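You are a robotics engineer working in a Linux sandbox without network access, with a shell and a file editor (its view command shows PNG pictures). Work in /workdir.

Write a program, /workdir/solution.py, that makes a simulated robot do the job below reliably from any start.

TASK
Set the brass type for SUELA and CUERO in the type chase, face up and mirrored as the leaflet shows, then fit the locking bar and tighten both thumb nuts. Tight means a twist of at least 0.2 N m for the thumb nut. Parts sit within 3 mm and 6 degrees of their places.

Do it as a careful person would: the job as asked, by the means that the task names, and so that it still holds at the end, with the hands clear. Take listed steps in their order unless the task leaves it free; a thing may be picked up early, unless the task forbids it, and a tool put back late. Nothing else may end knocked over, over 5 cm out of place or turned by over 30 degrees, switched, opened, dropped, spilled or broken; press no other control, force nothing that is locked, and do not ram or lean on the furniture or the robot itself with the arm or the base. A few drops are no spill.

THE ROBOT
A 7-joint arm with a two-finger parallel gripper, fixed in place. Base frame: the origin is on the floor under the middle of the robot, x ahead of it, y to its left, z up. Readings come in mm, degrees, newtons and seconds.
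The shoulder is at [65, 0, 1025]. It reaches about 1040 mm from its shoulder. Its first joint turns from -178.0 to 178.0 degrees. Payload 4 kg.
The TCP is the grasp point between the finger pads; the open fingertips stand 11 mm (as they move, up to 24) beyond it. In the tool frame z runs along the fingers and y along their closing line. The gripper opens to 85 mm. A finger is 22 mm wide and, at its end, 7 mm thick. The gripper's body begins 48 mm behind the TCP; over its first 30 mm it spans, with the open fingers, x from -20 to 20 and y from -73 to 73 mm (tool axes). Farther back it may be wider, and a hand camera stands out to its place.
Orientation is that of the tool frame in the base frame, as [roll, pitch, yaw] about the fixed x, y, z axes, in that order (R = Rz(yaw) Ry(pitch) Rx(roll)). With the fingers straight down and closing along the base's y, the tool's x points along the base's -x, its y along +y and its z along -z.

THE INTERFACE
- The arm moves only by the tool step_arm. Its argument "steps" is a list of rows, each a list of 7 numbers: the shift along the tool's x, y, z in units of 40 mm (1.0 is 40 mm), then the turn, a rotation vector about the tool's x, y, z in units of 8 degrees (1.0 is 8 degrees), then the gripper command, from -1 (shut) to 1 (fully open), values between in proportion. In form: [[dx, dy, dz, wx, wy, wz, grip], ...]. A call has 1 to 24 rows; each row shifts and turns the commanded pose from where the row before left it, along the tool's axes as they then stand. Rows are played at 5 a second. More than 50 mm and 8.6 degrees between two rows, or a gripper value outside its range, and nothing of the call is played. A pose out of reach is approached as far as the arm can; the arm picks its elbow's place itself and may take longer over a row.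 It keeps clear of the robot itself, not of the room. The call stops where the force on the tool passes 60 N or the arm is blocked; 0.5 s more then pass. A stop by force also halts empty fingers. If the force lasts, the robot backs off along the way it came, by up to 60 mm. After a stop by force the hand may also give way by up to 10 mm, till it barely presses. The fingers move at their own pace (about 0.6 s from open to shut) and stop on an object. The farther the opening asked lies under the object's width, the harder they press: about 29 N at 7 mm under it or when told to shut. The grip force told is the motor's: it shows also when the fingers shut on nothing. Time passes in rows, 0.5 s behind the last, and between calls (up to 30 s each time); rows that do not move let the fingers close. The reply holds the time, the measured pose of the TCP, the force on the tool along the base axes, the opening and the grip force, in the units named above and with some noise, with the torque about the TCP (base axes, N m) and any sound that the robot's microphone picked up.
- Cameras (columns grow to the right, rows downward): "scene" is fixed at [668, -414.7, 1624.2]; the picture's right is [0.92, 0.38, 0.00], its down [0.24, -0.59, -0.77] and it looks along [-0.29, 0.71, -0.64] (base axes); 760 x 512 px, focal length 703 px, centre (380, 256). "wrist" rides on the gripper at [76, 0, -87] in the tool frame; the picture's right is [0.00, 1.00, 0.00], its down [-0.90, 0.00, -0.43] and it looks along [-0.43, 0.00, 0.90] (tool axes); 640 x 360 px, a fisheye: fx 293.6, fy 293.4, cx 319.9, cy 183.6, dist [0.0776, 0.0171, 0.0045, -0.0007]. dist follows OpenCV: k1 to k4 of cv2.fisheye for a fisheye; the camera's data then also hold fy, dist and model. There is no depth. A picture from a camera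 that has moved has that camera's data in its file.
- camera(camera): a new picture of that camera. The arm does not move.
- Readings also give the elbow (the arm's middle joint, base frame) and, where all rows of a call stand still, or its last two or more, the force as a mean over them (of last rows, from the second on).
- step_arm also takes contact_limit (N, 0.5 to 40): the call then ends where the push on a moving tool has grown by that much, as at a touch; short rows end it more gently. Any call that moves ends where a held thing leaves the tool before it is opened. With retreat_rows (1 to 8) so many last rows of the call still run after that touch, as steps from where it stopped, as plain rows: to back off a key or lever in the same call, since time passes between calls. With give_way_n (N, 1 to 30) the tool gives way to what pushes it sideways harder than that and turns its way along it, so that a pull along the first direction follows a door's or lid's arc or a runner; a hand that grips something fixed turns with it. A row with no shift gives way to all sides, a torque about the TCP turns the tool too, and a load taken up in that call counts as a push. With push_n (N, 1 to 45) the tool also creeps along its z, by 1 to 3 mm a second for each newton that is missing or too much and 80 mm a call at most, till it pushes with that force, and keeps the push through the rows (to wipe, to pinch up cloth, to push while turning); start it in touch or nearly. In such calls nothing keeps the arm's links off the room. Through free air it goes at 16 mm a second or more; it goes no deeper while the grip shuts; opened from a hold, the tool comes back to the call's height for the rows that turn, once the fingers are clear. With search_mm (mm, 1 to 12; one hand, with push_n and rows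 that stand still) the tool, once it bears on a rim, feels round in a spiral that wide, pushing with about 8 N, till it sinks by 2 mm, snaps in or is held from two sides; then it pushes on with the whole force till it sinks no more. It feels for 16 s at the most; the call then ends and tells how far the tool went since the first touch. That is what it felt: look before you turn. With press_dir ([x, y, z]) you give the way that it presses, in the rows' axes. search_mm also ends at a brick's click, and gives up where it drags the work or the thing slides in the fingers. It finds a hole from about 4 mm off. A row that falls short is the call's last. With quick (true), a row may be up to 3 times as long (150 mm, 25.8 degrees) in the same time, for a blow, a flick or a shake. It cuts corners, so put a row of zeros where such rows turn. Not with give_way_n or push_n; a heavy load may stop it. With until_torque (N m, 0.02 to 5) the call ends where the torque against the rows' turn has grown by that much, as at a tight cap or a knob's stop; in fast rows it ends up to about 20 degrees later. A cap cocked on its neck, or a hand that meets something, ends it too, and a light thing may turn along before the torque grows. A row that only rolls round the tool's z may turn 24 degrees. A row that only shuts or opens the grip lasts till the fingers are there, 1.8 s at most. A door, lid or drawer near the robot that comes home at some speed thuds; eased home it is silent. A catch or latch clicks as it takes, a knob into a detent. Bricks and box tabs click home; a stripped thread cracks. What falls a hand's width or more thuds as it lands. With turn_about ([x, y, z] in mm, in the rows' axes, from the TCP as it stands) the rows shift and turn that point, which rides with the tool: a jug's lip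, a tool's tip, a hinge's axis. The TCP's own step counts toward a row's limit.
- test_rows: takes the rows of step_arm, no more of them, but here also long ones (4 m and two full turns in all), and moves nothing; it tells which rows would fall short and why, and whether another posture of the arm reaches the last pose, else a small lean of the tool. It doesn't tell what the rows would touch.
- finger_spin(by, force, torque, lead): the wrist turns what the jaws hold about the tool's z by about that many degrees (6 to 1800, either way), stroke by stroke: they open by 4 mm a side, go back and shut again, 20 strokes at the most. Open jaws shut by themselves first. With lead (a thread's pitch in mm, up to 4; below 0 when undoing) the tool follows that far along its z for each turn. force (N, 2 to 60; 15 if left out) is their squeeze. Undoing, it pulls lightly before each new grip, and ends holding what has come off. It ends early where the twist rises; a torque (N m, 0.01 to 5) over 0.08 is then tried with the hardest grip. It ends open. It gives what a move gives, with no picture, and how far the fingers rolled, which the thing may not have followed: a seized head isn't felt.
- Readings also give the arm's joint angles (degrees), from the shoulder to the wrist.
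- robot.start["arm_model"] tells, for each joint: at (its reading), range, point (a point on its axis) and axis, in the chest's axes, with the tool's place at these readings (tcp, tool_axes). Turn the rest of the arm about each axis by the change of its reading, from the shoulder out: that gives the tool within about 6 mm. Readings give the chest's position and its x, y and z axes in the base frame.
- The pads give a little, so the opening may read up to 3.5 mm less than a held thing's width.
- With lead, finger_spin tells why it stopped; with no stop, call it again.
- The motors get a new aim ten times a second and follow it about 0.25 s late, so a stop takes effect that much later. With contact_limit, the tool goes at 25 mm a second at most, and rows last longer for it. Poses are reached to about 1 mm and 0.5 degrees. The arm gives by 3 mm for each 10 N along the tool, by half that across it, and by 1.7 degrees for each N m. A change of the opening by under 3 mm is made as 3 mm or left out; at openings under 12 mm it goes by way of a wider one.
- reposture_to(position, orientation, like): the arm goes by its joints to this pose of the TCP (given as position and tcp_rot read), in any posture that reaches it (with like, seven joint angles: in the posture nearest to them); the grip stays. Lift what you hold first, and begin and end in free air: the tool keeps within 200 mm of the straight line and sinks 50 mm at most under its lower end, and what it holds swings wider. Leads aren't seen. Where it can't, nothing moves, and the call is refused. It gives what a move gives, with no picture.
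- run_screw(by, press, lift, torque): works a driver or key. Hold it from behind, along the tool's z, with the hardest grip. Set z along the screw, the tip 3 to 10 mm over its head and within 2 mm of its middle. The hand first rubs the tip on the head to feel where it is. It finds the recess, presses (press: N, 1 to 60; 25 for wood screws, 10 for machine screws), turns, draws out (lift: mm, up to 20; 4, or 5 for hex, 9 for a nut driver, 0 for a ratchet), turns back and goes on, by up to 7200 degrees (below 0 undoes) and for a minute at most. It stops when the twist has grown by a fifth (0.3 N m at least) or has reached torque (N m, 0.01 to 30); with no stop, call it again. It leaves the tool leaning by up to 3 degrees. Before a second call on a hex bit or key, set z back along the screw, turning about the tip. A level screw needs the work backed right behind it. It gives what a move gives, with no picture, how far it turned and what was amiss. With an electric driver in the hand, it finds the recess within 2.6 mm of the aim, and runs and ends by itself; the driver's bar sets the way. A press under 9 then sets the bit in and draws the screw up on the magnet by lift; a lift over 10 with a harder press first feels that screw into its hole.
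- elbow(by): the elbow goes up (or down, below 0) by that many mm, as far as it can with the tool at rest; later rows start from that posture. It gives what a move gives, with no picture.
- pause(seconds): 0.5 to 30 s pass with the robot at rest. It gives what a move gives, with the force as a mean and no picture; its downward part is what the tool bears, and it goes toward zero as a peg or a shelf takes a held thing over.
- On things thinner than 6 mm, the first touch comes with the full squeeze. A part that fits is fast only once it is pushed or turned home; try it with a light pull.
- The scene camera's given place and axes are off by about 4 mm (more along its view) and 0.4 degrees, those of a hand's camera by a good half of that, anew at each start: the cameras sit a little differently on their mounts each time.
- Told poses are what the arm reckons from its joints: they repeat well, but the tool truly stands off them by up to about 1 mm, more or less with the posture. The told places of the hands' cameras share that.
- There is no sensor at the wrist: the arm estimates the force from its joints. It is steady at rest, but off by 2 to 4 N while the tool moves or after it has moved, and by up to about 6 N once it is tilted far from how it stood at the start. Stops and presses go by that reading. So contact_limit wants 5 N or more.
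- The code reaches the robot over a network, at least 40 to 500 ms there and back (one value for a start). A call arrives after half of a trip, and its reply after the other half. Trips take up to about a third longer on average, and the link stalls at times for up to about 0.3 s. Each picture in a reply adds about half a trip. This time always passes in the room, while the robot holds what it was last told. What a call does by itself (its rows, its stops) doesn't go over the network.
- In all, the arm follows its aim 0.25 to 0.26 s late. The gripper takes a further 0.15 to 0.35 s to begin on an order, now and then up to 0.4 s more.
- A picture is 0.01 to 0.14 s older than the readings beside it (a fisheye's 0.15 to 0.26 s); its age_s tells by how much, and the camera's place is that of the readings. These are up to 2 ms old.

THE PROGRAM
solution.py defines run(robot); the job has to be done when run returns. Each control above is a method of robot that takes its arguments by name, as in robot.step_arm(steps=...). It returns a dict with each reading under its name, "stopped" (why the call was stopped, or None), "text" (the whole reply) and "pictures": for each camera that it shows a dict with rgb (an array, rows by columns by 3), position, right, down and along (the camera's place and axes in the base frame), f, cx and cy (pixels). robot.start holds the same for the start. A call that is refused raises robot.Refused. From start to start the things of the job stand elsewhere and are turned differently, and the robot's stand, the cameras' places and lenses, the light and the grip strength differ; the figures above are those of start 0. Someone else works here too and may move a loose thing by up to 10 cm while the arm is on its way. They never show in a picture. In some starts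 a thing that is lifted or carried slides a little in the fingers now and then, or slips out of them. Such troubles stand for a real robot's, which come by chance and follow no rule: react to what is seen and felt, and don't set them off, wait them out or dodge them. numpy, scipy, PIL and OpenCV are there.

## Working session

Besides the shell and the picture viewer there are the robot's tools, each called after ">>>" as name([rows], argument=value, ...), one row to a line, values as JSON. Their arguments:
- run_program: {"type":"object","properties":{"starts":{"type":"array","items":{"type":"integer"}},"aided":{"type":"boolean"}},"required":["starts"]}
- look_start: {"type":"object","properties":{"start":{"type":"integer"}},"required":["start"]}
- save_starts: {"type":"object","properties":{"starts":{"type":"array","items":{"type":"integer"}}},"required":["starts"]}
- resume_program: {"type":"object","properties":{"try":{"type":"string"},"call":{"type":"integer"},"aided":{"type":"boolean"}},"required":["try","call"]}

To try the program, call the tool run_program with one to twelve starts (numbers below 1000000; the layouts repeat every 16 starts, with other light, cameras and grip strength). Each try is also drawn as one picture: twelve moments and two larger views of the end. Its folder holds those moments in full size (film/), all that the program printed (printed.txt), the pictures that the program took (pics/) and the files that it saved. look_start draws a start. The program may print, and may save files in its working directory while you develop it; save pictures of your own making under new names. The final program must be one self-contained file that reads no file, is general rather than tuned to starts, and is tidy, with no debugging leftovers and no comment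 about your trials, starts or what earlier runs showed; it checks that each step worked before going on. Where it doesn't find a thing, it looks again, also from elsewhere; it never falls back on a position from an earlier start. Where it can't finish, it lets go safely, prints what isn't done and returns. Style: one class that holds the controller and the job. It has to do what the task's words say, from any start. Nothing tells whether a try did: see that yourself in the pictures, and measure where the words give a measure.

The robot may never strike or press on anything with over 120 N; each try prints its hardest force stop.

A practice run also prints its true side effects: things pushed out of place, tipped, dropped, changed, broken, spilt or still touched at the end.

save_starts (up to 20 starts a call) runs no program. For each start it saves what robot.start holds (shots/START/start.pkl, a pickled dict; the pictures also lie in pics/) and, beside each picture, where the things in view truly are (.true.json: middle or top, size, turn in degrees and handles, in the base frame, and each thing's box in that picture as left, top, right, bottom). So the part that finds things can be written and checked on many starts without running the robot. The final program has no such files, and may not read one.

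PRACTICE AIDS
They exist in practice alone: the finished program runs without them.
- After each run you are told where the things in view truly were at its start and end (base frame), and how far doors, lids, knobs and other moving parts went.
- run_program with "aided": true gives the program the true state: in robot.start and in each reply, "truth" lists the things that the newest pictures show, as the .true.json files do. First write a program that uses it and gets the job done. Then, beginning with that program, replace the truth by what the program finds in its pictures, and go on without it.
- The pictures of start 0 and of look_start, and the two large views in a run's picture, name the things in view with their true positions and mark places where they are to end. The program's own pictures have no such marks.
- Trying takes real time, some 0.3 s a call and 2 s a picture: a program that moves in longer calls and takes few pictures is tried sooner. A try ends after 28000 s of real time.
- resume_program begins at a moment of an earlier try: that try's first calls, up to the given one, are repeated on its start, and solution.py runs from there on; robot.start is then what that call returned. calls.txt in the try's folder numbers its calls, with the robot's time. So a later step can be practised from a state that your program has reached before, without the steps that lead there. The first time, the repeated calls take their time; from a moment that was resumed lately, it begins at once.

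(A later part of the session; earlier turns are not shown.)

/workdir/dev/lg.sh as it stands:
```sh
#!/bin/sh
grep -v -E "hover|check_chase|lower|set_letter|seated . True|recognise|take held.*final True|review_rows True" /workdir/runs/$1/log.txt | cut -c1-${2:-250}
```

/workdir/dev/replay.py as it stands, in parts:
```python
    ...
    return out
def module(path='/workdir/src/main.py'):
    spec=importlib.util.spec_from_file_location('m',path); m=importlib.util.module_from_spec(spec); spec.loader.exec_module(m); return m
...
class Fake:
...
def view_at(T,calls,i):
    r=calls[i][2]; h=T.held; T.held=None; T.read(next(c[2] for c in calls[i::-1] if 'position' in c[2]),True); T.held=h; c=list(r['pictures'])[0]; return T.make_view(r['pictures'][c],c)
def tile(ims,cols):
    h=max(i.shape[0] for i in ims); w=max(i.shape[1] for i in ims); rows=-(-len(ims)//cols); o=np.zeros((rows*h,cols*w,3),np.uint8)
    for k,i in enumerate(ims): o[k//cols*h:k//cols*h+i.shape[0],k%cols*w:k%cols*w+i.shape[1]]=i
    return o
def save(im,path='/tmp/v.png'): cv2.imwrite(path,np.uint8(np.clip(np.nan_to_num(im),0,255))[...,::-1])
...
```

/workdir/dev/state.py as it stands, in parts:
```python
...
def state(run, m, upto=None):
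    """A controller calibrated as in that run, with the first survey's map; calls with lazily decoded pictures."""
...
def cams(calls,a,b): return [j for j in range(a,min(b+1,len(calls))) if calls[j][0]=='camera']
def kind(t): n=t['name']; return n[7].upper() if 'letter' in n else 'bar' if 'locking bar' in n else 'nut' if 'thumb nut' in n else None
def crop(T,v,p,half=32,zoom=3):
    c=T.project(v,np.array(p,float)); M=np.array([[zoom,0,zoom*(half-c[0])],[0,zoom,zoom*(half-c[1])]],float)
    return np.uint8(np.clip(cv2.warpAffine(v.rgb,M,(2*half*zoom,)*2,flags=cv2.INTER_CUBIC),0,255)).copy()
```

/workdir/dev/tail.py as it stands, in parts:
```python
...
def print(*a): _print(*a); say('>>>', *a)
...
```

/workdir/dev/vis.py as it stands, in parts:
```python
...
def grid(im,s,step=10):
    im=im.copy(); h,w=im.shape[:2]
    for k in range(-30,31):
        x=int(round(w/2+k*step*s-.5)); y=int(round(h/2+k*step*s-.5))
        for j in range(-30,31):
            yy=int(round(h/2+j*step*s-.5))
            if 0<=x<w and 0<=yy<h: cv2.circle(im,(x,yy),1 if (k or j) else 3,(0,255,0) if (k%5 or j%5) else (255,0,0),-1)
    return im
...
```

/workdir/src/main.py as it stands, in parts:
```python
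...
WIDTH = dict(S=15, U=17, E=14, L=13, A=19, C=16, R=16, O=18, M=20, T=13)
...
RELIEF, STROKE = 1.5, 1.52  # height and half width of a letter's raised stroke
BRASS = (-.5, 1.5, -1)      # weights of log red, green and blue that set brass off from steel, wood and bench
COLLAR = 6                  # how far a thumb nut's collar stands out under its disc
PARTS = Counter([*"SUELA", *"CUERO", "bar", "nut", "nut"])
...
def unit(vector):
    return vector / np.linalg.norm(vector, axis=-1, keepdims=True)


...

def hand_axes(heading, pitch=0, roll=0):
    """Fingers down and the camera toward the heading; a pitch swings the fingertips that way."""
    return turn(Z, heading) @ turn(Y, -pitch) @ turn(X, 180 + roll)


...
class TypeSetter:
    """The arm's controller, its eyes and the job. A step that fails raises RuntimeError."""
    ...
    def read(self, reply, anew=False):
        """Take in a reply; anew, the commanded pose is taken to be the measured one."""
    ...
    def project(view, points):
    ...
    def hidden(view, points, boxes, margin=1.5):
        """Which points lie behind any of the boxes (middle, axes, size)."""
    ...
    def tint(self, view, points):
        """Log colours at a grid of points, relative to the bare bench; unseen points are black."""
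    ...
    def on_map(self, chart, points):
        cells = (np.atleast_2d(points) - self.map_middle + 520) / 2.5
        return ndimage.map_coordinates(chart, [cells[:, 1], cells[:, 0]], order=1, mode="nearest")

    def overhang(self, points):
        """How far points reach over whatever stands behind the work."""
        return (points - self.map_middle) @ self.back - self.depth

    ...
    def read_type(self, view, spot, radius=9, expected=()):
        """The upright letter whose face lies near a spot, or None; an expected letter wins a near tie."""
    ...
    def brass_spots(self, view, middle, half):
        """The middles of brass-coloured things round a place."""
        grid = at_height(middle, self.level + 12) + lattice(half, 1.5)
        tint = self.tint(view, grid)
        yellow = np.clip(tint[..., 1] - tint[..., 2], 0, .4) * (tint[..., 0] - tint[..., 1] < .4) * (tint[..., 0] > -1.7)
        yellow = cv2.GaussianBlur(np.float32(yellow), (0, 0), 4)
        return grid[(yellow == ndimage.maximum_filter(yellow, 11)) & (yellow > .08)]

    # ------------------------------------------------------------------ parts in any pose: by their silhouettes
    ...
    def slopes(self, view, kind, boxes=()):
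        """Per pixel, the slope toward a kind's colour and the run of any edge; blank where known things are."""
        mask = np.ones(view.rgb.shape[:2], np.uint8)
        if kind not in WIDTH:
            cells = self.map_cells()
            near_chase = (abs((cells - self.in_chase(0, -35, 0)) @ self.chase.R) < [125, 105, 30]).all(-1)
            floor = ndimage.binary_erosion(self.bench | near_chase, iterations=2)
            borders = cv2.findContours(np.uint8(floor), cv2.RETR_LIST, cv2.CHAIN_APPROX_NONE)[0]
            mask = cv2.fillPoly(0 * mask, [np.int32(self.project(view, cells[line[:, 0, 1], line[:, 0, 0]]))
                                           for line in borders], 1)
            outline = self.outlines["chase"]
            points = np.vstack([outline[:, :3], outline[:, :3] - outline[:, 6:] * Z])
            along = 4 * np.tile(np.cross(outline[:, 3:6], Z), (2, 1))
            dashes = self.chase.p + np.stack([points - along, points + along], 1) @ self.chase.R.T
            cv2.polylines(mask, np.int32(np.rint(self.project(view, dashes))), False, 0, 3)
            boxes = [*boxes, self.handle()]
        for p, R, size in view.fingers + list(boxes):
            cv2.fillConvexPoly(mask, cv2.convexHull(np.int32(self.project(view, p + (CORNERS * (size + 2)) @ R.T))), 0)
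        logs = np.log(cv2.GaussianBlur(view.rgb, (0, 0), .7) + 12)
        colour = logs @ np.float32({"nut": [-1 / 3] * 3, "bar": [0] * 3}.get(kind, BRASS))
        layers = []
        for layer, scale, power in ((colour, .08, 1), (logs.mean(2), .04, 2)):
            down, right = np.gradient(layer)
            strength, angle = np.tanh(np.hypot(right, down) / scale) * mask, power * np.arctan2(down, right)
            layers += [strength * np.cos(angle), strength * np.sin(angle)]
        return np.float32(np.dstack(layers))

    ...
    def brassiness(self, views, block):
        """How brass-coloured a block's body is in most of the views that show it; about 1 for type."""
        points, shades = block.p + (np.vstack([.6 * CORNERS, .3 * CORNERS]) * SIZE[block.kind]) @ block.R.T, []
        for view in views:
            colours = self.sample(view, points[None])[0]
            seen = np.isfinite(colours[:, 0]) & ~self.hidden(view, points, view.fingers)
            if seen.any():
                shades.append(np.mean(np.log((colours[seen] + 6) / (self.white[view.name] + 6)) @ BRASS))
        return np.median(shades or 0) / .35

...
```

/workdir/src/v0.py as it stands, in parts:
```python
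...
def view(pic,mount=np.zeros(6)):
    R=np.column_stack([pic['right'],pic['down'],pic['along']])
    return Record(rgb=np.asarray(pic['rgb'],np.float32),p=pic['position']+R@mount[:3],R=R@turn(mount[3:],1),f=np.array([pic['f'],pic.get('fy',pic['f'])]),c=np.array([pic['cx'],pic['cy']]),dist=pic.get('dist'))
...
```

>>> run_program(starts=[4,6,7,9,10,11], aided=true)

```text
start 4: the program ran to its end; ended at 1150 s after 660 calls; force stops 0; side effects: none; picture: runs/026_start4/film.png
truly, at the start (base frame, mm): letter s type middle [442.0, 223.0, 752.0], turned 2.0 degrees; letter u type middle [347.0, 553.0, 752.0], turned 85.0 degrees; letter e type middle [657.0, 307.0, 752.0], turned -78.0 degrees; letter l type middle [170.0, 534.0, 752.0], turned 36.0 degrees; letter a type middle [229.0, 544.0, 752.0], turned -3.0 degrees; letter c type middle [250.0, 403.0, 752.0], turned 147.0 degrees; letter u type middle [338.0, 308.0, 752.0], turned 153.0 degrees; letter e type middle [349.0, 254.0, 752.0], turned 40.0 degrees; letter r type middle [590.0, 241.0, 752.0], turned 70.0 degrees; letter o type middle [282.0, 615.0, 752.0], turned 140.0 degrees; locking bar middle [542.0, 310.0, 744.0], turned 66.0 degrees; thumb nut middle [403.0, 611.0, 747.0], turned -79.0 degrees; thumb nut middle [380.0, 215.0, 747.0], turned 97.0 degrees; letter t type middle [523.0, 198.0, 752.0], turned -35.0 degrees; heel lift middle [655.0, 170.0, 744.0], turned -10.0 degrees; heel lift middle [652.0, 56.0, 744.0], turned -115.0 degrees
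truly, at the end (base frame, mm): letter s type middle [465.0, 433.0, 764.0], turned -45.0 degrees; letter u type middle [426.0, 417.0, 764.0], turned -45.0 degrees; letter e type middle [442.0, 455.0, 764.0], turned -45.0 degrees; letter l type middle [432.0, 465.0, 764.0], turned -45.0 degrees; letter a type middle [420.0, 477.0, 764.0], turned -44.0 degrees; letter c type middle [438.0, 405.0, 764.0], turned -45.0 degrees; letter u type middle [453.0, 444.0, 764.0], turned -45.0 degrees; letter e type middle [415.0, 428.0, 764.0], turned -45.0 degrees; letter r type middle [405.0, 439.0, 764.0], turned -45.0 degrees; letter o type middle [392.0, 451.0, 764.0], turned -44.0 degrees; locking bar middle [428.0, 442.0, 763.0], turned 135.0 degrees; thumb nut middle [485.0, 386.0, 775.0], turned -110.0 degrees; thumb nut middle [371.0, 499.0, 775.0], turned 78.0 degrees; type chase middle [398.0, 412.0, 760.0], turned -45.0 degrees; letter m type middle [311.0, 580.0, 752.0], turned -51.0 degrees; leaflet middle [583.0, 656.0, 873.0], turned -38.0 degrees
Trouble: the fingers missed U
The job is done.

start 6: the program ran to its end; ended at 1502 s after 787 calls; force stops 0; side effects: none; picture: runs/026_start6/film.png
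truly, at the start (base frame, mm): letter s type middle [288.0, 322.0, 752.0], turned -16.0 degrees; letter u type middle [499.0, 531.0, 752.0], turned 88.0 degrees; letter e type middle [325.0, 270.0, 752.0], turned 38.0 degrees; letter l type middle [237.0, 569.0, 752.0], turned 88.0 degrees; letter a type middle [449.0, 329.0, 752.0], turned -55.0 degrees; letter c type middle [184.0, 567.0, 752.0], turned 79.0 degrees; letter u type middle [580.0, 321.0, 752.0], turned -98.0 degrees; letter e type middle [217.0, 668.0, 752.0], turned 114.0 degrees; letter r type middle [546.0, 395.0, 752.0], turned 70.0 degrees; letter o type middle [352.0, 632.0, 752.0], turned 158.0 degrees; locking bar middle [443.0, 525.0, 744.0], turned -44.0 degrees; thumb nut middle [174.0, 478.0, 747.0], turned 25.0 degrees; thumb nut middle [429.0, 263.0, 747.0], turned -114.0 degrees; letter t type middle [488.0, 233.0, 752.0], turned -35.0 degrees; heel lift middle [617.0, 91.0, 744.0], turned -115.0 degrees; heel lift middle [619.0, 206.0, 744.0], turned -10.0 degrees
truly, at the end (base frame, mm): letter s type middle [429.0, 468.0, 764.0], turned -45.0 degrees; letter u type middle [391.0, 452.0, 764.0], turned -45.0 degrees; letter e type middle [380.0, 463.0, 764.0], turned -45.0 degrees; letter l type middle [397.0, 500.0, 764.0], turned -45.0 degrees; letter a type middle [385.0, 512.0, 764.0], turned -45.0 degrees; letter c type middle [403.0, 440.0, 764.0], turned -45.0 degrees; letter u type middle [418.0, 479.0, 764.0], turned -45.0 degrees; letter e type middle [407.0, 490.0, 764.0], turned -45.0 degrees; letter r type middle [370.0, 474.0, 764.0], turned -45.0 degrees; letter o type middle [357.0, 486.0, 764.0], turned -45.0 degrees; locking bar middle [393.0, 477.0, 763.0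], turned -45.0 degrees; thumb nut middle [336.0, 534.0, 775.0], turned -27.0 degrees; thumb nut middle [449.0, 421.0, 775.0], turned -124.0 degrees; type chase middle [362.0, 447.0, 760.0], turned -45.0 degrees; letter m type middle [276.0, 615.0, 752.0], turned -51.0 degrees; leaflet middle [592.0, 645.0, 873.0], turned -48.0 degrees
Trouble: the fingers missed C
Trouble: U slipped out of the fingers
The job is done.

start 7: the program ran to its end; ended at 1099 s after 621 calls; force stops 0; side effects: none; picture: runs/026_start7/film.png
truly, at the start (base frame, mm): letter s type middle [367.0, 286.0, 752.0], turned -86.0 degrees; letter u type middle [309.0, 280.0, 752.0], turned -46.0 degrees; letter e type middle [537.0, 264.0, 752.0], turned 121.0 degrees; letter l type middle [253.0, 364.0, 752.0], turned -138.0 degrees; letter a type middle [477.0, 320.0, 752.0], turned -59.0 degrees; letter c type middle [246.0, 588.0, 752.0], turned -151.0 degrees; letter u type middle [653.0, 377.0, 752.0], turned -145.0 degrees; letter e type middle [198.0, 495.0, 752.0], turned -143.0 degrees; letter r type middle [644.0, 310.0, 752.0], turned 39.0 degrees; letter o type middle [181.0, 405.0, 752.0], turned -82.0 degrees; locking bar middle [500.0, 478.0, 744.0], turned 138.0 degrees; thumb nut middle [422.0, 573.0, 747.0], turned 138.0 degrees; thumb nut middle [427.0, 278.0, 747.0], turned -83.0 degrees; type chase middle [362.0, 447.0, 760.0], turned -45.0 degrees; letter m type middle [276.0, 615.0, 752.0], turned -51.0 degrees; letter t type middle [488.0, 233.0, 752.0], turned -35.0 degrees
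truly, at the end (base frame, mm): letter s type middle [429.0, 468.0, 764.0], turned -45.0 degrees; letter u type middle [417.0, 479.0, 764.0], turned -45.0 degrees; letter e type middle [407.0, 490.0, 764.0], turned -45.0 degrees; letter l type middle [397.0, 500.0, 764.0], turned -45.0 degrees; letter a type middle [385.0, 512.0, 764.0], turned -45.0 degrees; letter c type middle [403.0, 441.0, 764.0], turned -45.0 degrees; letter u type middle [391.0, 453.0, 764.0], turned -45.0 degrees; letter e type middle [380.0, 464.0, 764.0], turned -45.0 degrees; letter r type middle [370.0, 474.0, 764.0], turned -45.0 degrees; letter o type middle [357.0, 486.0, 764.0], turned 135.0 degrees; locking bar middle [392.0, 478.0, 763.0], turned 135.0 degrees; thumb nut middle [449.0, 421.0, 775.0], turned 111.0 degrees; thumb nut middle [336.0, 534.0, 775.0], turned -91.0 degrees; type chase middle [362.0, 448.0, 760.0], turned -45.0 degrees; letter m type middle [276.0, 615.0, 752.0], turned -51.0 degrees; leaflet middle [552.0, 653.0, 873.0], turned -45.0 degrees
The job is done.

start 9: the program ran to its end; ended at 1145 s after 678 calls; force stops 0; side effects: none; picture: runs/026_start9/film.png
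truly, at the start (base frame, mm): letter s type middle [540.0, 159.0, 752.0], turned 177.0 degrees; letter u type middle [218.0, 327.0, 752.0], turned 81.0 degrees; letter e type middle [561.0, 274.0, 752.0], turned 139.0 degrees; letter l type middle [303.0, 623.0, 752.0], turned -155.0 degrees; letter a type middle [609.0, 348.0, 752.0], turned -1.0 degrees; letter c type middle [175.0, 438.0, 752.0], turned 59.0 degrees; letter u type middle [464.0, 242.0, 752.0], turned 9.0 degrees; letter e type middle [388.0, 514.0, 752.0], turned -10.0 degrees; letter r type middle [730.0, 350.0, 752.0], turned -92.0 degrees; letter o type middle [195.0, 487.0, 752.0], turned -126.0 degrees; locking bar middle [456.0, 512.0, 744.0], turned -41.0 degrees; thumb nut middle [130.0, 490.0, 747.0], turned -101.0 degrees; thumb nut middle [554.0, 368.0, 747.0], turned 89.0 degrees; type chase middle [362.0, 377.0, 760.0], turned -45.0 degrees; letter m type middle [276.0, 545.0, 752.0], turned -51.0 degrees; letter t type middle [488.0, 163.0, 752.0], turned -35.0 degrees
truly, at the end (base frame, mm): letter s type middle [428.0, 396.0, 764.0], turned -45.0 degrees; letter u type middle [417.0, 407.0, 764.0], turned -45.0 degrees; letter e type middle [406.0, 418.0, 764.0], turned -45.0 degrees; letter l type middle [396.0, 428.0, 764.0], turned -45.0 degrees; letter a type middle [385.0, 440.0, 764.0], turned -45.0 degrees; letter c type middle [402.0, 369.0, 764.0], turned -45.0 degrees; letter u type middle [390.0, 380.0, 764.0], turned -45.0 degrees; letter e type middle [379.0, 392.0, 764.0], turned -45.0 degrees; letter r type middle [368.0, 402.0, 764.0], turned -45.0 degrees; letter o type middle [357.0, 414.0, 764.0], turned -45.0 degrees; locking bar middle [392.0, 407.0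, 763.0], turned -45.0 degrees; thumb nut middle [335.0, 463.0, 775.0], turned -170.0 degrees; thumb nut middle [448.0, 349.0, 775.0], turned 71.0 degrees; type chase middle [361.0, 376.0, 760.0], turned -45.0 degrees; letter m type middle [276.0, 545.0, 752.0], turned -51.0 degrees; leaflet middle [587.0, 580.0, 873.0], turned -46.0 degrees
Trouble: S is not where it was seen
The job is done.

start 10: the program ran to its end; ended at 1549 s after 837 calls; force stops 0; side effects: none; picture: runs/026_start10/film.png
truly, at the start (base frame, mm): letter s type middle [453.0, 339.0, 752.0], turned -141.0 degrees; letter u type middle [191.0, 502.0, 752.0], turned -129.0 degrees; letter e type middle [506.0, 142.0, 752.0], turned 149.0 degrees; letter l type middle [168.0, 673.0, 752.0], turned -137.0 degrees; letter a type middle [482.0, 242.0, 752.0], turned -34.0 degrees; letter c type middle [368.0, 549.0, 752.0], turned -138.0 degrees; letter u type middle [313.0, 232.0, 752.0], turned 70.0 degrees; letter e type middle [149.0, 444.0, 752.0], turned 148.0 degrees; letter r type middle [352.0, 174.0, 752.0], turned 83.0 degrees; letter o type middle [144.0, 546.0, 752.0], turned -28.0 degrees; locking bar middle [445.0, 520.0, 744.0], turned -44.0 degrees; thumb nut middle [281.0, 628.0, 747.0], turned 163.0 degrees; thumb nut middle [250.0, 267.0, 747.0], turned 120.0 degrees; letter m type middle [240.0, 580.0, 752.0], turned -51.0 degrees
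truly, at the end (base frame, mm): letter s type middle [393.0, 431.0, 764.0], turned -45.0 degrees; letter u type middle [355.0, 416.0, 764.0], turned -45.0 degrees; letter e type middle [344.0, 427.0, 764.0], turned -45.0 degrees; letter l type middle [361.0, 464.0, 764.0], turned -45.0 degrees; letter a type middle [349.0, 476.0, 764.0], turned -45.0 degrees; letter c type middle [367.0, 404.0, 764.0], turned -45.0 degrees; letter u type middle [382.0, 443.0, 764.0], turned -45.0 degrees; letter e type middle [371.0, 454.0, 764.0], turned -45.0 degrees; letter r type middle [334.0, 438.0, 764.0], turned -45.0 degrees; letter o type middle [320.0, 451.0, 764.0], turned 135.0 degrees; locking bar middle [357.0, 441.0, 763.0], turned -46.0 degrees; thumb nut middle [300.0, 498.0, 775.0], turned 115.0 degrees; thumb nut middle [413.0, 385.0, 775.0], turned 102.0 degrees; type chase middle [327.0, 412.0, 760.0], turned -45.0 degrees; letter m type middle [240.0, 580.0, 752.0], turned -51.0 degrees; leaflet middle [596.0, 585.0, 873.0], turned -40.0 degrees
Trouble: not found: L
Trouble: not found: L
The job is done.

start 11: the program ran to its end; ended at 1141 s after 655 calls; force stops 0; side effects: none; picture: runs/026_start11/film.png
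truly, at the start (base frame, mm): letter s type middle [632.0, 152.0, 752.0], turned 18.0 degrees; letter u type middle [291.0, 497.0, 752.0], turned 157.0 degrees; letter e type middle [483.0, 240.0, 752.0], turned 144.0 degrees; letter l type middle [277.0, 437.0, 752.0], turned 156.0 degrees; letter a type middle [598.0, 314.0, 752.0], turned -120.0 degrees; letter c type middle [388.0, 530.0, 752.0], turned 180.0 degrees; letter u type middle [690.0, 231.0, 752.0], turned -125.0 degrees; letter e type middle [192.0, 491.0, 752.0], turned 78.0 degrees; letter r type middle [556.0, 127.0, 752.0], turned -84.0 degrees; letter o type middle [406.0, 622.0, 752.0], turned 156.0 degrees; locking bar middle [645.0, 432.0, 744.0], turned -64.0 degrees; thumb nut middle [527.0, 557.0, 747.0], turned 18.0 degrees; thumb nut middle [744.0, 305.0, 747.0], turned -65.0 degrees; letter t type middle [594.0, 198.0, 752.0], turned -35.0 degrees; type chase middle [468.0, 412.0, 760.0], turned -45.0 degrees; heel lift middle [725.0, 170.0, 744.0], turned -10.0 degrees
truly, at the end (base frame, mm): letter s type middle [535.0, 432.0, 764.0], turned 135.0 degrees; letter u type middle [524.0, 444.0, 764.0], turned -45.0 degrees; letter e type middle [513.0, 455.0, 764.0], turned -45.0 degrees; letter l type middle [503.0, 465.0, 764.0], turned -45.0 degrees; letter a type middle [491.0, 476.0, 764.0], turned -45.0 degrees; letter c type middle [509.0, 405.0, 764.0], turned -45.0 degrees; letter u type middle [497.0, 416.0, 764.0], turned -45.0 degrees; letter e type middle [486.0, 428.0, 764.0], turned -45.0 degrees; letter r type middle [475.0, 438.0, 764.0], turned -45.0 degrees; letter o type middle [463.0, 451.0, 764.0], turned 135.0 degrees; locking bar middle [498.0, 442.0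, 763.0], turned -45.0 degrees; thumb nut middle [555.0, 385.0, 775.0], turned -17.0 degrees; thumb nut middle [442.0, 499.0, 775.0], turned -68.0 degrees; type chase middle [468.0, 412.0, 760.0], turned -45.0 degrees; letter m type middle [382.0, 580.0, 752.0], turned -51.0 degrees; leaflet middle [675.0, 673.0, 873.0], turned -48.0 degrees
Trouble: the fingers missed O
The job is done.
```

```bash
cd /workdir; for r in 4 6 9 10 11; do echo "== $r"; sh dev/lg.sh 026_start$r 170 | grep -v -E "stroke|press_on"; done
```

```text
== 4
28 t42 calibrate chase[427.61 441.7  749.4 ] y-44.9 s0.93 level 739.9 mount [ 2.25  1.64 -4.23  0.2  -0.23 -0.01]
43 t75 survey R1.95 O1.95 M1.93 E1.93 A1.93 U1.91 L1.90 T1.89 S1.85 C1.84 U1.83 nut1.82 E1.79 bar1.73 nut1.60 missing []
>>> Trouble: the fingers missed U
96 t171 survey O1.95 R1.94 M1.94 E1.93 A1.93 U1.91 L1.89 T1.88 U1.86 nut1.85 C1.84 E1.79 bar1.73 nut1.57 missing []
113 t200 examine U[282.26 373.46 750.82] y156.6 (err [-0.7  0.5 -1.2] 1) stands True z [0. 0. 1.]
>>> The job is done.
== 6
28 t51 calibrate chase[392.65 477.19 749.2 ] y-45.1 s0.92 level 739.7 mount [ 0.86  1.17 -0.06 -0.04 -0.08  0.08]
43 t88 survey L1.96 U1.95 M1.94 C1.94 A1.93 R1.93 E1.91 O1.89 T1.88 U1.86 S1.79 E1.78 bar1.74 nut1.63 nut1.55 missing []
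>>> Trouble: the fingers missed C
195 t396 survey M1.94 R1.92 O1.90 T1.88 U1.87 C1.87 bar1.79 E1.78 nut1.62 nut1.55 missing []
210 t429 examine C[218.66 481.92 750.68] y69.0 (err [-0.3 -0.1 -1.3] 0) stands True z [0. 0. 1.]
   !251 step_arm [499.0, 527.7, 832.2] 0.0 stopped in row 4: the held thing left the tool; the commanded pose is now the measured one
>>> Trouble: U slipped out of the fingers
271 t550 survey M1.93 R1.93 O1.89 T1.89 R1.83 bar1.79 E1.78 nut1.63 nut1.62 missing ['U']
286 t580 examine C[538.07 509.44 752.32] y-156.0 s120.86 (err [135.1  69.4 -11.7] -111) stands False z [-0.  0. -1.]
292 t602 take held [-1.02 -0.   22.67] final False lean [-0.24  0.52 -0.82] open 16.7 F 39.0 J [ 31.  66.   0.  56. -42.  60. -75.]
300 t619 park C[488.12 320.86 749.7 ] y-141.3 (err [  85.1 -119.1  -14.3] -96) z [ 0.63 -0.78  0.  ] lean [ 0.51 -0.64 -0.57] J [  85.   67.   44.   75.   13.   68. -115.
317 t648 examine C[488.22 320.04 749.3 ] y39.4 s128.60 (err [  85.2 -120.   -14.7] 84) stands False z [ 0.63 -0.77  0.02]
323 t669 take held [-0.17 -0.   23.16] final False lean [-0.37  0.44 -0.82] open 16.7 F 39.5 J [ 11.  59. -12.  77. -26.  61. -54.]
331 t686 park C[628.12 340.86 751.2 ] y33.0 (err [225.1 -99.1 -12.8] 78) z [-0. -0.  1.] lean [ 0.44 -0.68 -0.59] J [  61.   78.   34.   34.   19.   88. -109.]
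348 t717 examine U[628.16 340.03 750.94] y32.6 (err [ 0.2  0.  -1.1] -0) stands True z [0. 0. 1.]
>>> The job is done.
== 9
28 t41 calibrate chase[392.79 406.23 749.4 ] y-45.1 s0.88 level 739.9 mount [ 0.31 -2.79  2.94 -0.29 -0.12  0.03]
43 t75 survey U1.93 S1.93 M1.92 E1.91 L1.91 O1.90 E1.89 T1.88 C1.87 A1.84 U1.81 R1.78 bar1.74 nut1.65 nut1.61 missing []
>>> Trouble: S is not where it was seen
68 t129 survey U1.92 M1.92 E1.92 L1.91 O1.90 E1.89 T1.87 C1.87 A1.83 S1.83 U1.81 R1.78 bar1.73 nut1.65 nut1.61 missing []
285 t518 take held [ 3.03 -0.   31.2 ] final False lean [ 0.11  0.81 -0.57] open 19.9 F 34.5 J [ -7.  78. -34.  58. -33.  44. 110.]
293 t534 park R[331.94 587.47 751.4 ] y-54.7 (err [ 2.9  0.5 -0.6] -4) z [-0. -0.  1.] lean [-0.48  0.66 -0.58] J [ 19.  66. -41.  80. -27.  42. 109.]
>>> The job is done.
== 10
26 t40 calibrate chase[357.09 441.13 749.3 ] y-45.1 s0.91 level 739.8 mount [-1.37 -2.26 -2.14 -0.15 -0.19 -0.06]
41 t73 survey S1.95 M1.94 A1.93 C1.92 O1.92 U1.92 E1.89 T1.89 nut1.86 U1.83 E1.82 R1.78 bar1.70 nut1.52 missing ['L']
80 t169 survey C1.97 S1.95 M1.95 U1.94 E1.94 A1.93 O1.93 U1.92 nut1.91 E1.89 T1.89 R1.88 bar1.85 nut1.66 missing ['L']
80 t169 suspects C[568.78  75.72 755.64] y-43.4 s7.62 (err [ 200.8 -473.3    3.6] 95) C[702.34 189.68 747.81] y148.2 s7.46 (err [ 334.3 -359.3   -4.2] -74)
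95 t208 examine None
110 t233 examine None
>>> Trouble: not found: L
128 t279 survey S1.95 M1.94 A1.93 C1.92 O1.92 U1.91 T1.89 E1.87 nut1.83 U1.83 E1.83 R1.79 bar1.70 nut1.60 missing ['L']
167 t377 survey C1.97 M1.95 S1.95 U1.94 E1.94 nut1.94 A1.93 O1.93 U1.92 E1.90 T1.89 R1.88 bar1.83 nut1.64 missing ['L']
167 t377 suspects C[569.17  75.22 754.18] y136.5 s7.88 (err [ 201.2 -473.8    2.2] -85) C[700.35 187.55 754.1 ] y106.1 s7.67 (err [ 332.4 -361.4    2.1] -116)
182 t414 examine None
197 t440 examine None
>>> Trouble: not found: L
215 t488 survey S1.95 M1.95 A1.93 C1.92 U1.92 O1.92 T1.89 nut1.89 E1.88 E1.83 U1.83 R1.78 bar1.70 nut1.52 missing ['L']
254 t581 survey C1.97 S1.95 M1.95 U1.94 E1.94 A1.93 O1.93 U1.92 E1.89 T1.89 nut1.89 R1.88 bar1.81 L1.67 nut1.66 missing []
>>> The job is done.
== 11
28 t42 calibrate chase[498.29 442.39 749.8 ] y-45.0 s0.94 level 740.3 mount [-1.49 -0.06 -2.46 -0.19 -0.12 -0.16]
43 t75 survey nut1.97 U1.95 M1.93 A1.93 U1.92 O1.92 C1.91 S1.90 T1.88 L1.86 E1.84 bar1.84 E1.83 R1.81 nut1.72 missing []
>>> Trouble: the fingers missed O
300 t524 survey nut1.97 O1.93 M1.93 T1.88 bar1.84 nut1.81 missing []
315 t554 examine O[319.06 629.36 751.17] y-30.1 (err [ 0.1  0.4 -0.8] 179) stands True z [0. 0. 1.]
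   !390 step_arm [555.2, 384.4, 803.2] 25.3 stopped in row 3: it sank and bears again, or is held from two sides; the commanded pose is now the measured one
>>> The job is done.
```

```bash
cd /workdir; for r in 4 6 7 9 10 11; do grep -E "stroke|press_on" runs/026_start$r/log.txt | awk '{if($3=="press_on")printf "| P%s | ",$4; else printf "%s%s ", ($5=="True"?"T":""), $6}'; echo; grep -o "F [0-9.]* J" runs/026_start$r/log.txt | head -1; done
```

```text
| P0.00 | | P0.00 | | P5.80 | 170 171 170 170 170 170 170 170 170 170 170 170 T137 170 T48 T12 T8 T16 T2 T2 | P-0.20 | | P6.00 | 170 170 170 170 170 170 170 170 171 171 170 170 T142 170 170 T24 T1 T1 T24 T1 | P0.00 | 
F 34.9 J
| P-0.20 | | P-0.10 | | P5.90 | 170 170 170 170 170 170 170 170 170 170 170 170 T152 T7 T7 T9 T2 T3 T1 T1 T2 | P0.10 | | P5.90 | 170 170 170 170 170 170 170 170 170 170 170 170 169 T105 T15 T17 T44 T4 T1 T1 T7 T9 | P-0.10 | 
F 38.7 J
| P-0.30 | | P-0.20 | | P6.00 | 170 170 170 170 170 170 170 170 170 170 170 170 170 170 170 T7 T14 T9 T8 T14 | P-0.70 | | P5.80 | 170 170 170 170 170 170 170 170 170 170 170 170 170 170 T18 38 T3 T14 T16 | P-0.50 | 
F 21.2 J
| P0.00 | | P-0.10 | | P6.10 | 170 170 170 170 170 171 170 170 170 170 170 170 T157 T14 T75 T77 T45 T19 169 T13 T2 T2 T1 T2 | P-0.20 | | P6.00 | 170 170 170 170 170 170 170 170 170 171 170 170 T149 170 T93 T4 T1 T1 T1 T1 | P-0.10 | 
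F 34.5 J
| P0.00 | | P-0.10 | | P6.00 | 170 170 170 170 170 170 170 170 170 170 170 170 T169 T49 T108 T82 T2 T1 T17 T18 T1 | P-0.20 | | P6.00 | 170 170 170 170 170 170 170 170 170 170 170 170 169 T52 T23 T113 170 T1 T19 T0 T1 T22 | P-0.10 | 
F 31.8 J
| P-0.40 | | P-0.20 | | P5.60 | 170 170 170 170 170 170 170 170 170 170 170 170 T146 T10 T131 T6 T37 T10 T5 T6 | P-0.40 | | P5.60 | 170 170 170 170 170 170 170 170 170 170 170 170 T163 T135 T10 T13 T10 T11 T12 | P-0.10 | 
F 31.6 J
```

```bash
cd /workdir; cat > /tmp/a.py <<'E'
import sys; sys.path.insert(0,'dev')
from state import *
m=module(); T,c=state('026_start10',m); P=np.array([168,673,752.])
ims=[]
for j in cams(c,27,80):
    v=view_at(T,c,j); px=T.project(v,P)
    if 0<px[0]<640 and 0<px[1]<360:
        spots=T.brass_spots(v,P,40); s=[x for x in spots if np.linalg.norm(x-P)<20]
        b=T.read_type(v,P+[0,0,11])
        print(j,px.round(),'elev %.2f'%m.unit(v.p-P)[2],'off',T.on_map(T.off_bench,P),'spots',s,b and (b.kind,round(b.score,2)), 'dist %.0f'%np.linalg.norm(v.p-P)); ims.append(crop(T,v,P,60,2))
sc=c[0][2]['pictures']['scene']['rgb']
im=tile(ims,5); save(np.vstack([im,np.pad(sc,((0,0),(0,im.shape[1]-760),(0,0)))]))
E
python /tmp/a.py
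```

```text
32 [295. 151.] elev 0.94 off [0.] spots [array([163.5, 674.5, 751.8])] ('L', np.float64(0.73)) dist 324
35 [300. 263.] elev 0.75 off [0.] spots [array([172.5, 668.5, 751.8])] ('L', np.float64(0.82)) dist 405
38 [304. 333.] elev 0.58 off [0.] spots [array([171. , 671.5, 751.8])] None dist 524
62 [509.  84.] elev 0.82 off [0.] spots [array([163.5, 670. , 751.8])] ('L', np.float64(0.85)) dist 285
65 [285.  77.] elev 0.99 off [0.] spots [array([162. , 674.5, 751.8])] ('L', np.float64(0.66)) dist 238
```

View /tmp/v.png

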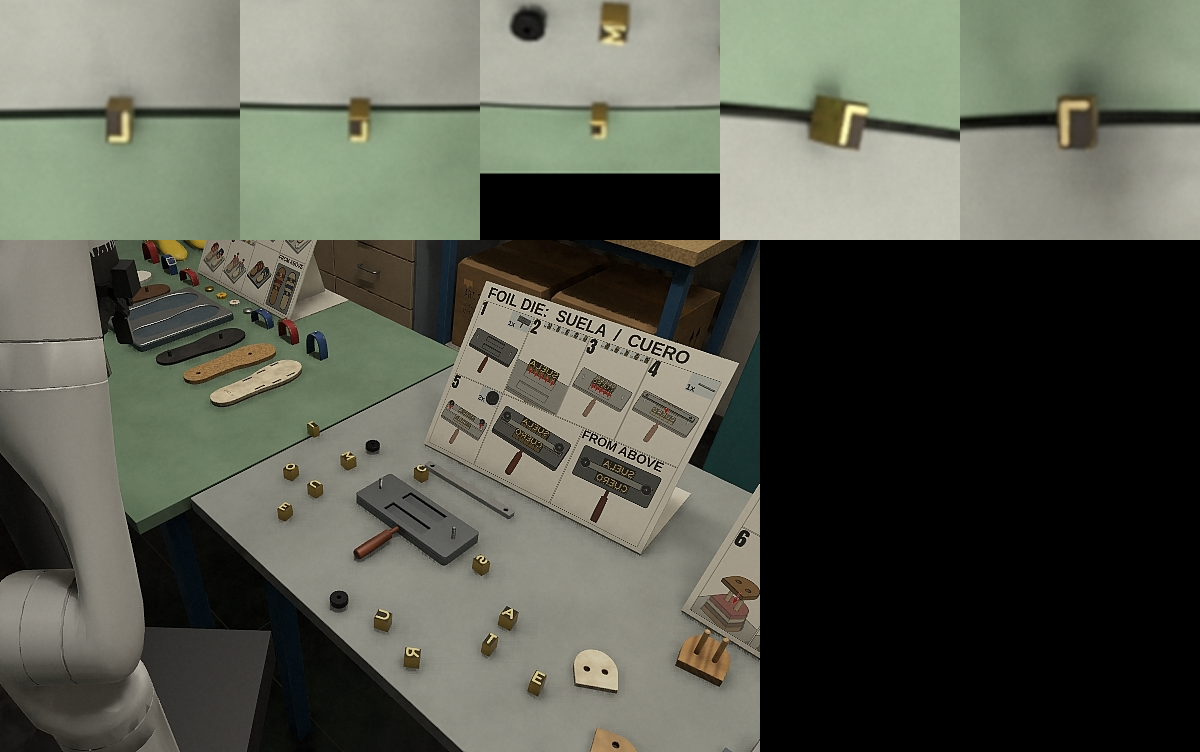

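```bash
cd /workdir; cp src/main.py dev/main_v026.py; python - <<'E'
s=open('src/main.py').read()
def rep(a,b):
    global s
    assert s.count(a)==1,(s.count(a),a); s=s.replace(a,b)
rep('''BRASS = (-.5, 1.5, -1)      # weights of log red, green and blue that set brass off from steel, wood and bench
''','')
rep('''def hand_axes(''','''def brass(tint):
    """How brass-like log colours are: about 0.5 for brass, 0.2 for wood, 0 for grey or green."""
    red, green, blue = np.moveaxis(tint, -1, 0)
    return green - blue - np.maximum(.5 * (red - green), 1.2 * (green - red))


def hand_axes(''')
rep('''        logs = np.log(cv2.GaussianBlur(view.rgb, (0, 0), .7) + 12)
        colour = logs @ np.float32({"nut": [-1 / 3] * 3, "bar": [0] * 3}.get(kind, BRASS))
        layers = []
        for layer, scale, power in ((colour, .08, 1), (logs.mean(2), .04, 2)):
''','''        tint = np.log((cv2.GaussianBlur(view.rgb, (0, 0), .7) + 12) / (self.white[view.name] + 12))
        light, layers = tint.mean(2), []
        colour = brass(tint) if kind in WIDTH else -light * (kind == "nut")
        for layer, scale, power in ((colour, .08, 1), (light, .04, 2)):
''')
rep("np.mean(np.log((colours[seen] + 6) / (self.white[view.name] + 6)) @ BRASS)","brass(np.log((colours[seen] + 6) / (self.white[view.name] + 6))).mean()")
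rep('''        yellow = np.clip(tint[..., 1] - tint[..., 2], 0, .4) * (tint[..., 0] - tint[..., 1] < .4) * (tint[..., 0] > -1.7)
        yellow = cv2.GaussianBlur(np.float32(yellow), (0, 0), 4)
        return grid[(yellow == ndimage.maximum_filter(yellow, 11)) & (yellow > .08)]
''','''        shade = cv2.GaussianBlur(np.float32(np.clip(brass(tint), 0, .6) * (tint[..., 0] > -1.7)), (0, 0), 4)
        shade = ndimage.white_tophat(shade, 27)
        return grid[(shade == ndimage.maximum_filter(shade, 11)) & (shade > .06)]
''')
open('src/main.py','w').write(s)
E
cat > /tmp/a.py <<'E'
import sys; sys.path.insert(0,'dev')
from state import *
m=module(); old=module('/workdir/dev/main_v026.py')
for run in ['026_start4','026_start6','026_start7','026_start9','026_start10','026_start11','025_start1','025_start3','025_start12','021_start8','021_start13','021_start5']:
    T,c=state(run,m); O=old.TypeSetter(Fake(c)); O.__dict__.update({k:v for k,v in T.__dict__.items()})
    n=int([l for l in open(f'runs/{run}/log.txt') if ' survey ' in l][0].split()[0]); o=''
    for j in cams(c,0,n)[-4:]:
        v=view_at(T,c,j); mid=v.p+v.R[:,2]*(T.level-v.p[2])/v.R[2,2]
        tr=[np.array(t['centre']) for t in c[j][2]['truth'] if kind(t) in m.WIDTH and m.unit(v.p-t['centre'])[2]>.65 and not T.hidden(v,np.array([t['centre']]),v.fingers)[0]]
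        for name,U,lim in (('old',O,25),('new',T,130)):
            sp=[s for s in U.brass_spots(v,mid,380) if m.unit(v.p-s)[2]>.65 and T.on_map(T.off_bench,s)[0]<lim and (lim==25 or T.overhang(s)<20)]
            d=[min([np.linalg.norm(s-t) for s in sp]+[99]) for t in tr]
            o+=f" {name} {len(sp)}/{len(tr)} miss{sum(x>9 for x in d)}"
        o+=' |'
    print(run,o,flush=True)
E
python /tmp/a.py
```

```text
026_start4  old 8/8 miss4 new 4/8 miss4 | old 12/11 miss4 new 7/11 miss4 | old 8/9 miss3 new 7/9 miss3 | old 6/5 miss0 new 5/5 miss0 |
026_start6  old 7/10 miss5 new 5/10 miss5 | old 9/11 miss6 new 8/11 miss6 | old 9/10 miss2 new 9/10 miss2 | old 6/6 miss0 new 6/6 miss0 |
026_start7  old 6/8 miss5 new 3/8 miss5 | old 6/11 miss6 new 5/11 miss6 | old 8/10 miss4 new 8/10 miss4 | old 7/7 miss0 new 7/7 miss0 |
026_start9  old 8/6 miss2 new 4/6 miss2 | old 10/10 miss4 new 6/10 miss4 | old 7/10 miss5 new 7/10 miss5 | old 6/6 miss0 new 5/6 miss1 |
026_start10  old 9/7 miss2 new 6/7 miss2 | old 12/10 miss4 new 6/10 miss4 | old 8/8 miss3 new 8/8 miss3 | old 7/6 miss0 new 6/6 miss0 |
026_start11  old 11/8 miss2 new 6/8 miss2 | old 12/11 miss5 new 7/11 miss5 | old 6/10 miss4 new 6/10 miss4 | old 6/6 miss0 new 6/6 miss0 |
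025_start1  old 8/9 miss4 new 5/9 miss4 | old 12/11 miss5 new 7/11 miss5 | old 8/11 miss3 new 8/11 miss3 | old 5/5 miss0 new 5/5 miss0 |
025_start3  old 10/8 miss4 new 10/8 miss4 | old 7/10 miss5 new 5/10 miss5 | old 10/9 miss1 new 9/9 miss1 | old 13/5 miss0 new 6/5 miss0 |
025_start12  old 9/10 miss3 new 7/10 miss3 | old 10/9 miss3 new 7/9 miss3 | old 7/8 miss2 new 7/8 miss2 | old 5/5 miss0 new 5/5 miss0 |
021_start8  old 10/9 miss4 new 11/9 miss4 | old 9/11 miss4 new 7/11 miss4 | old 8/9 miss2 new 7/9 miss2 | old 5/6 miss2 new 4/6 miss2 |
021_start13  old 8/8 miss5 new 3/8 miss5 | old 11/11 miss5 new 9/11 miss5 | old 9/11 miss4 new 7/11 miss4 | old 9/7 miss0 new 7/7 miss0 |
021_start5  old 14/10 miss9 new 2/10 miss9 | old 17/10 miss4 new 14/10 miss4 | old 16/10 miss3 new 17/10 miss3 | old 8/5 miss0 new 8/5 miss0 |
```

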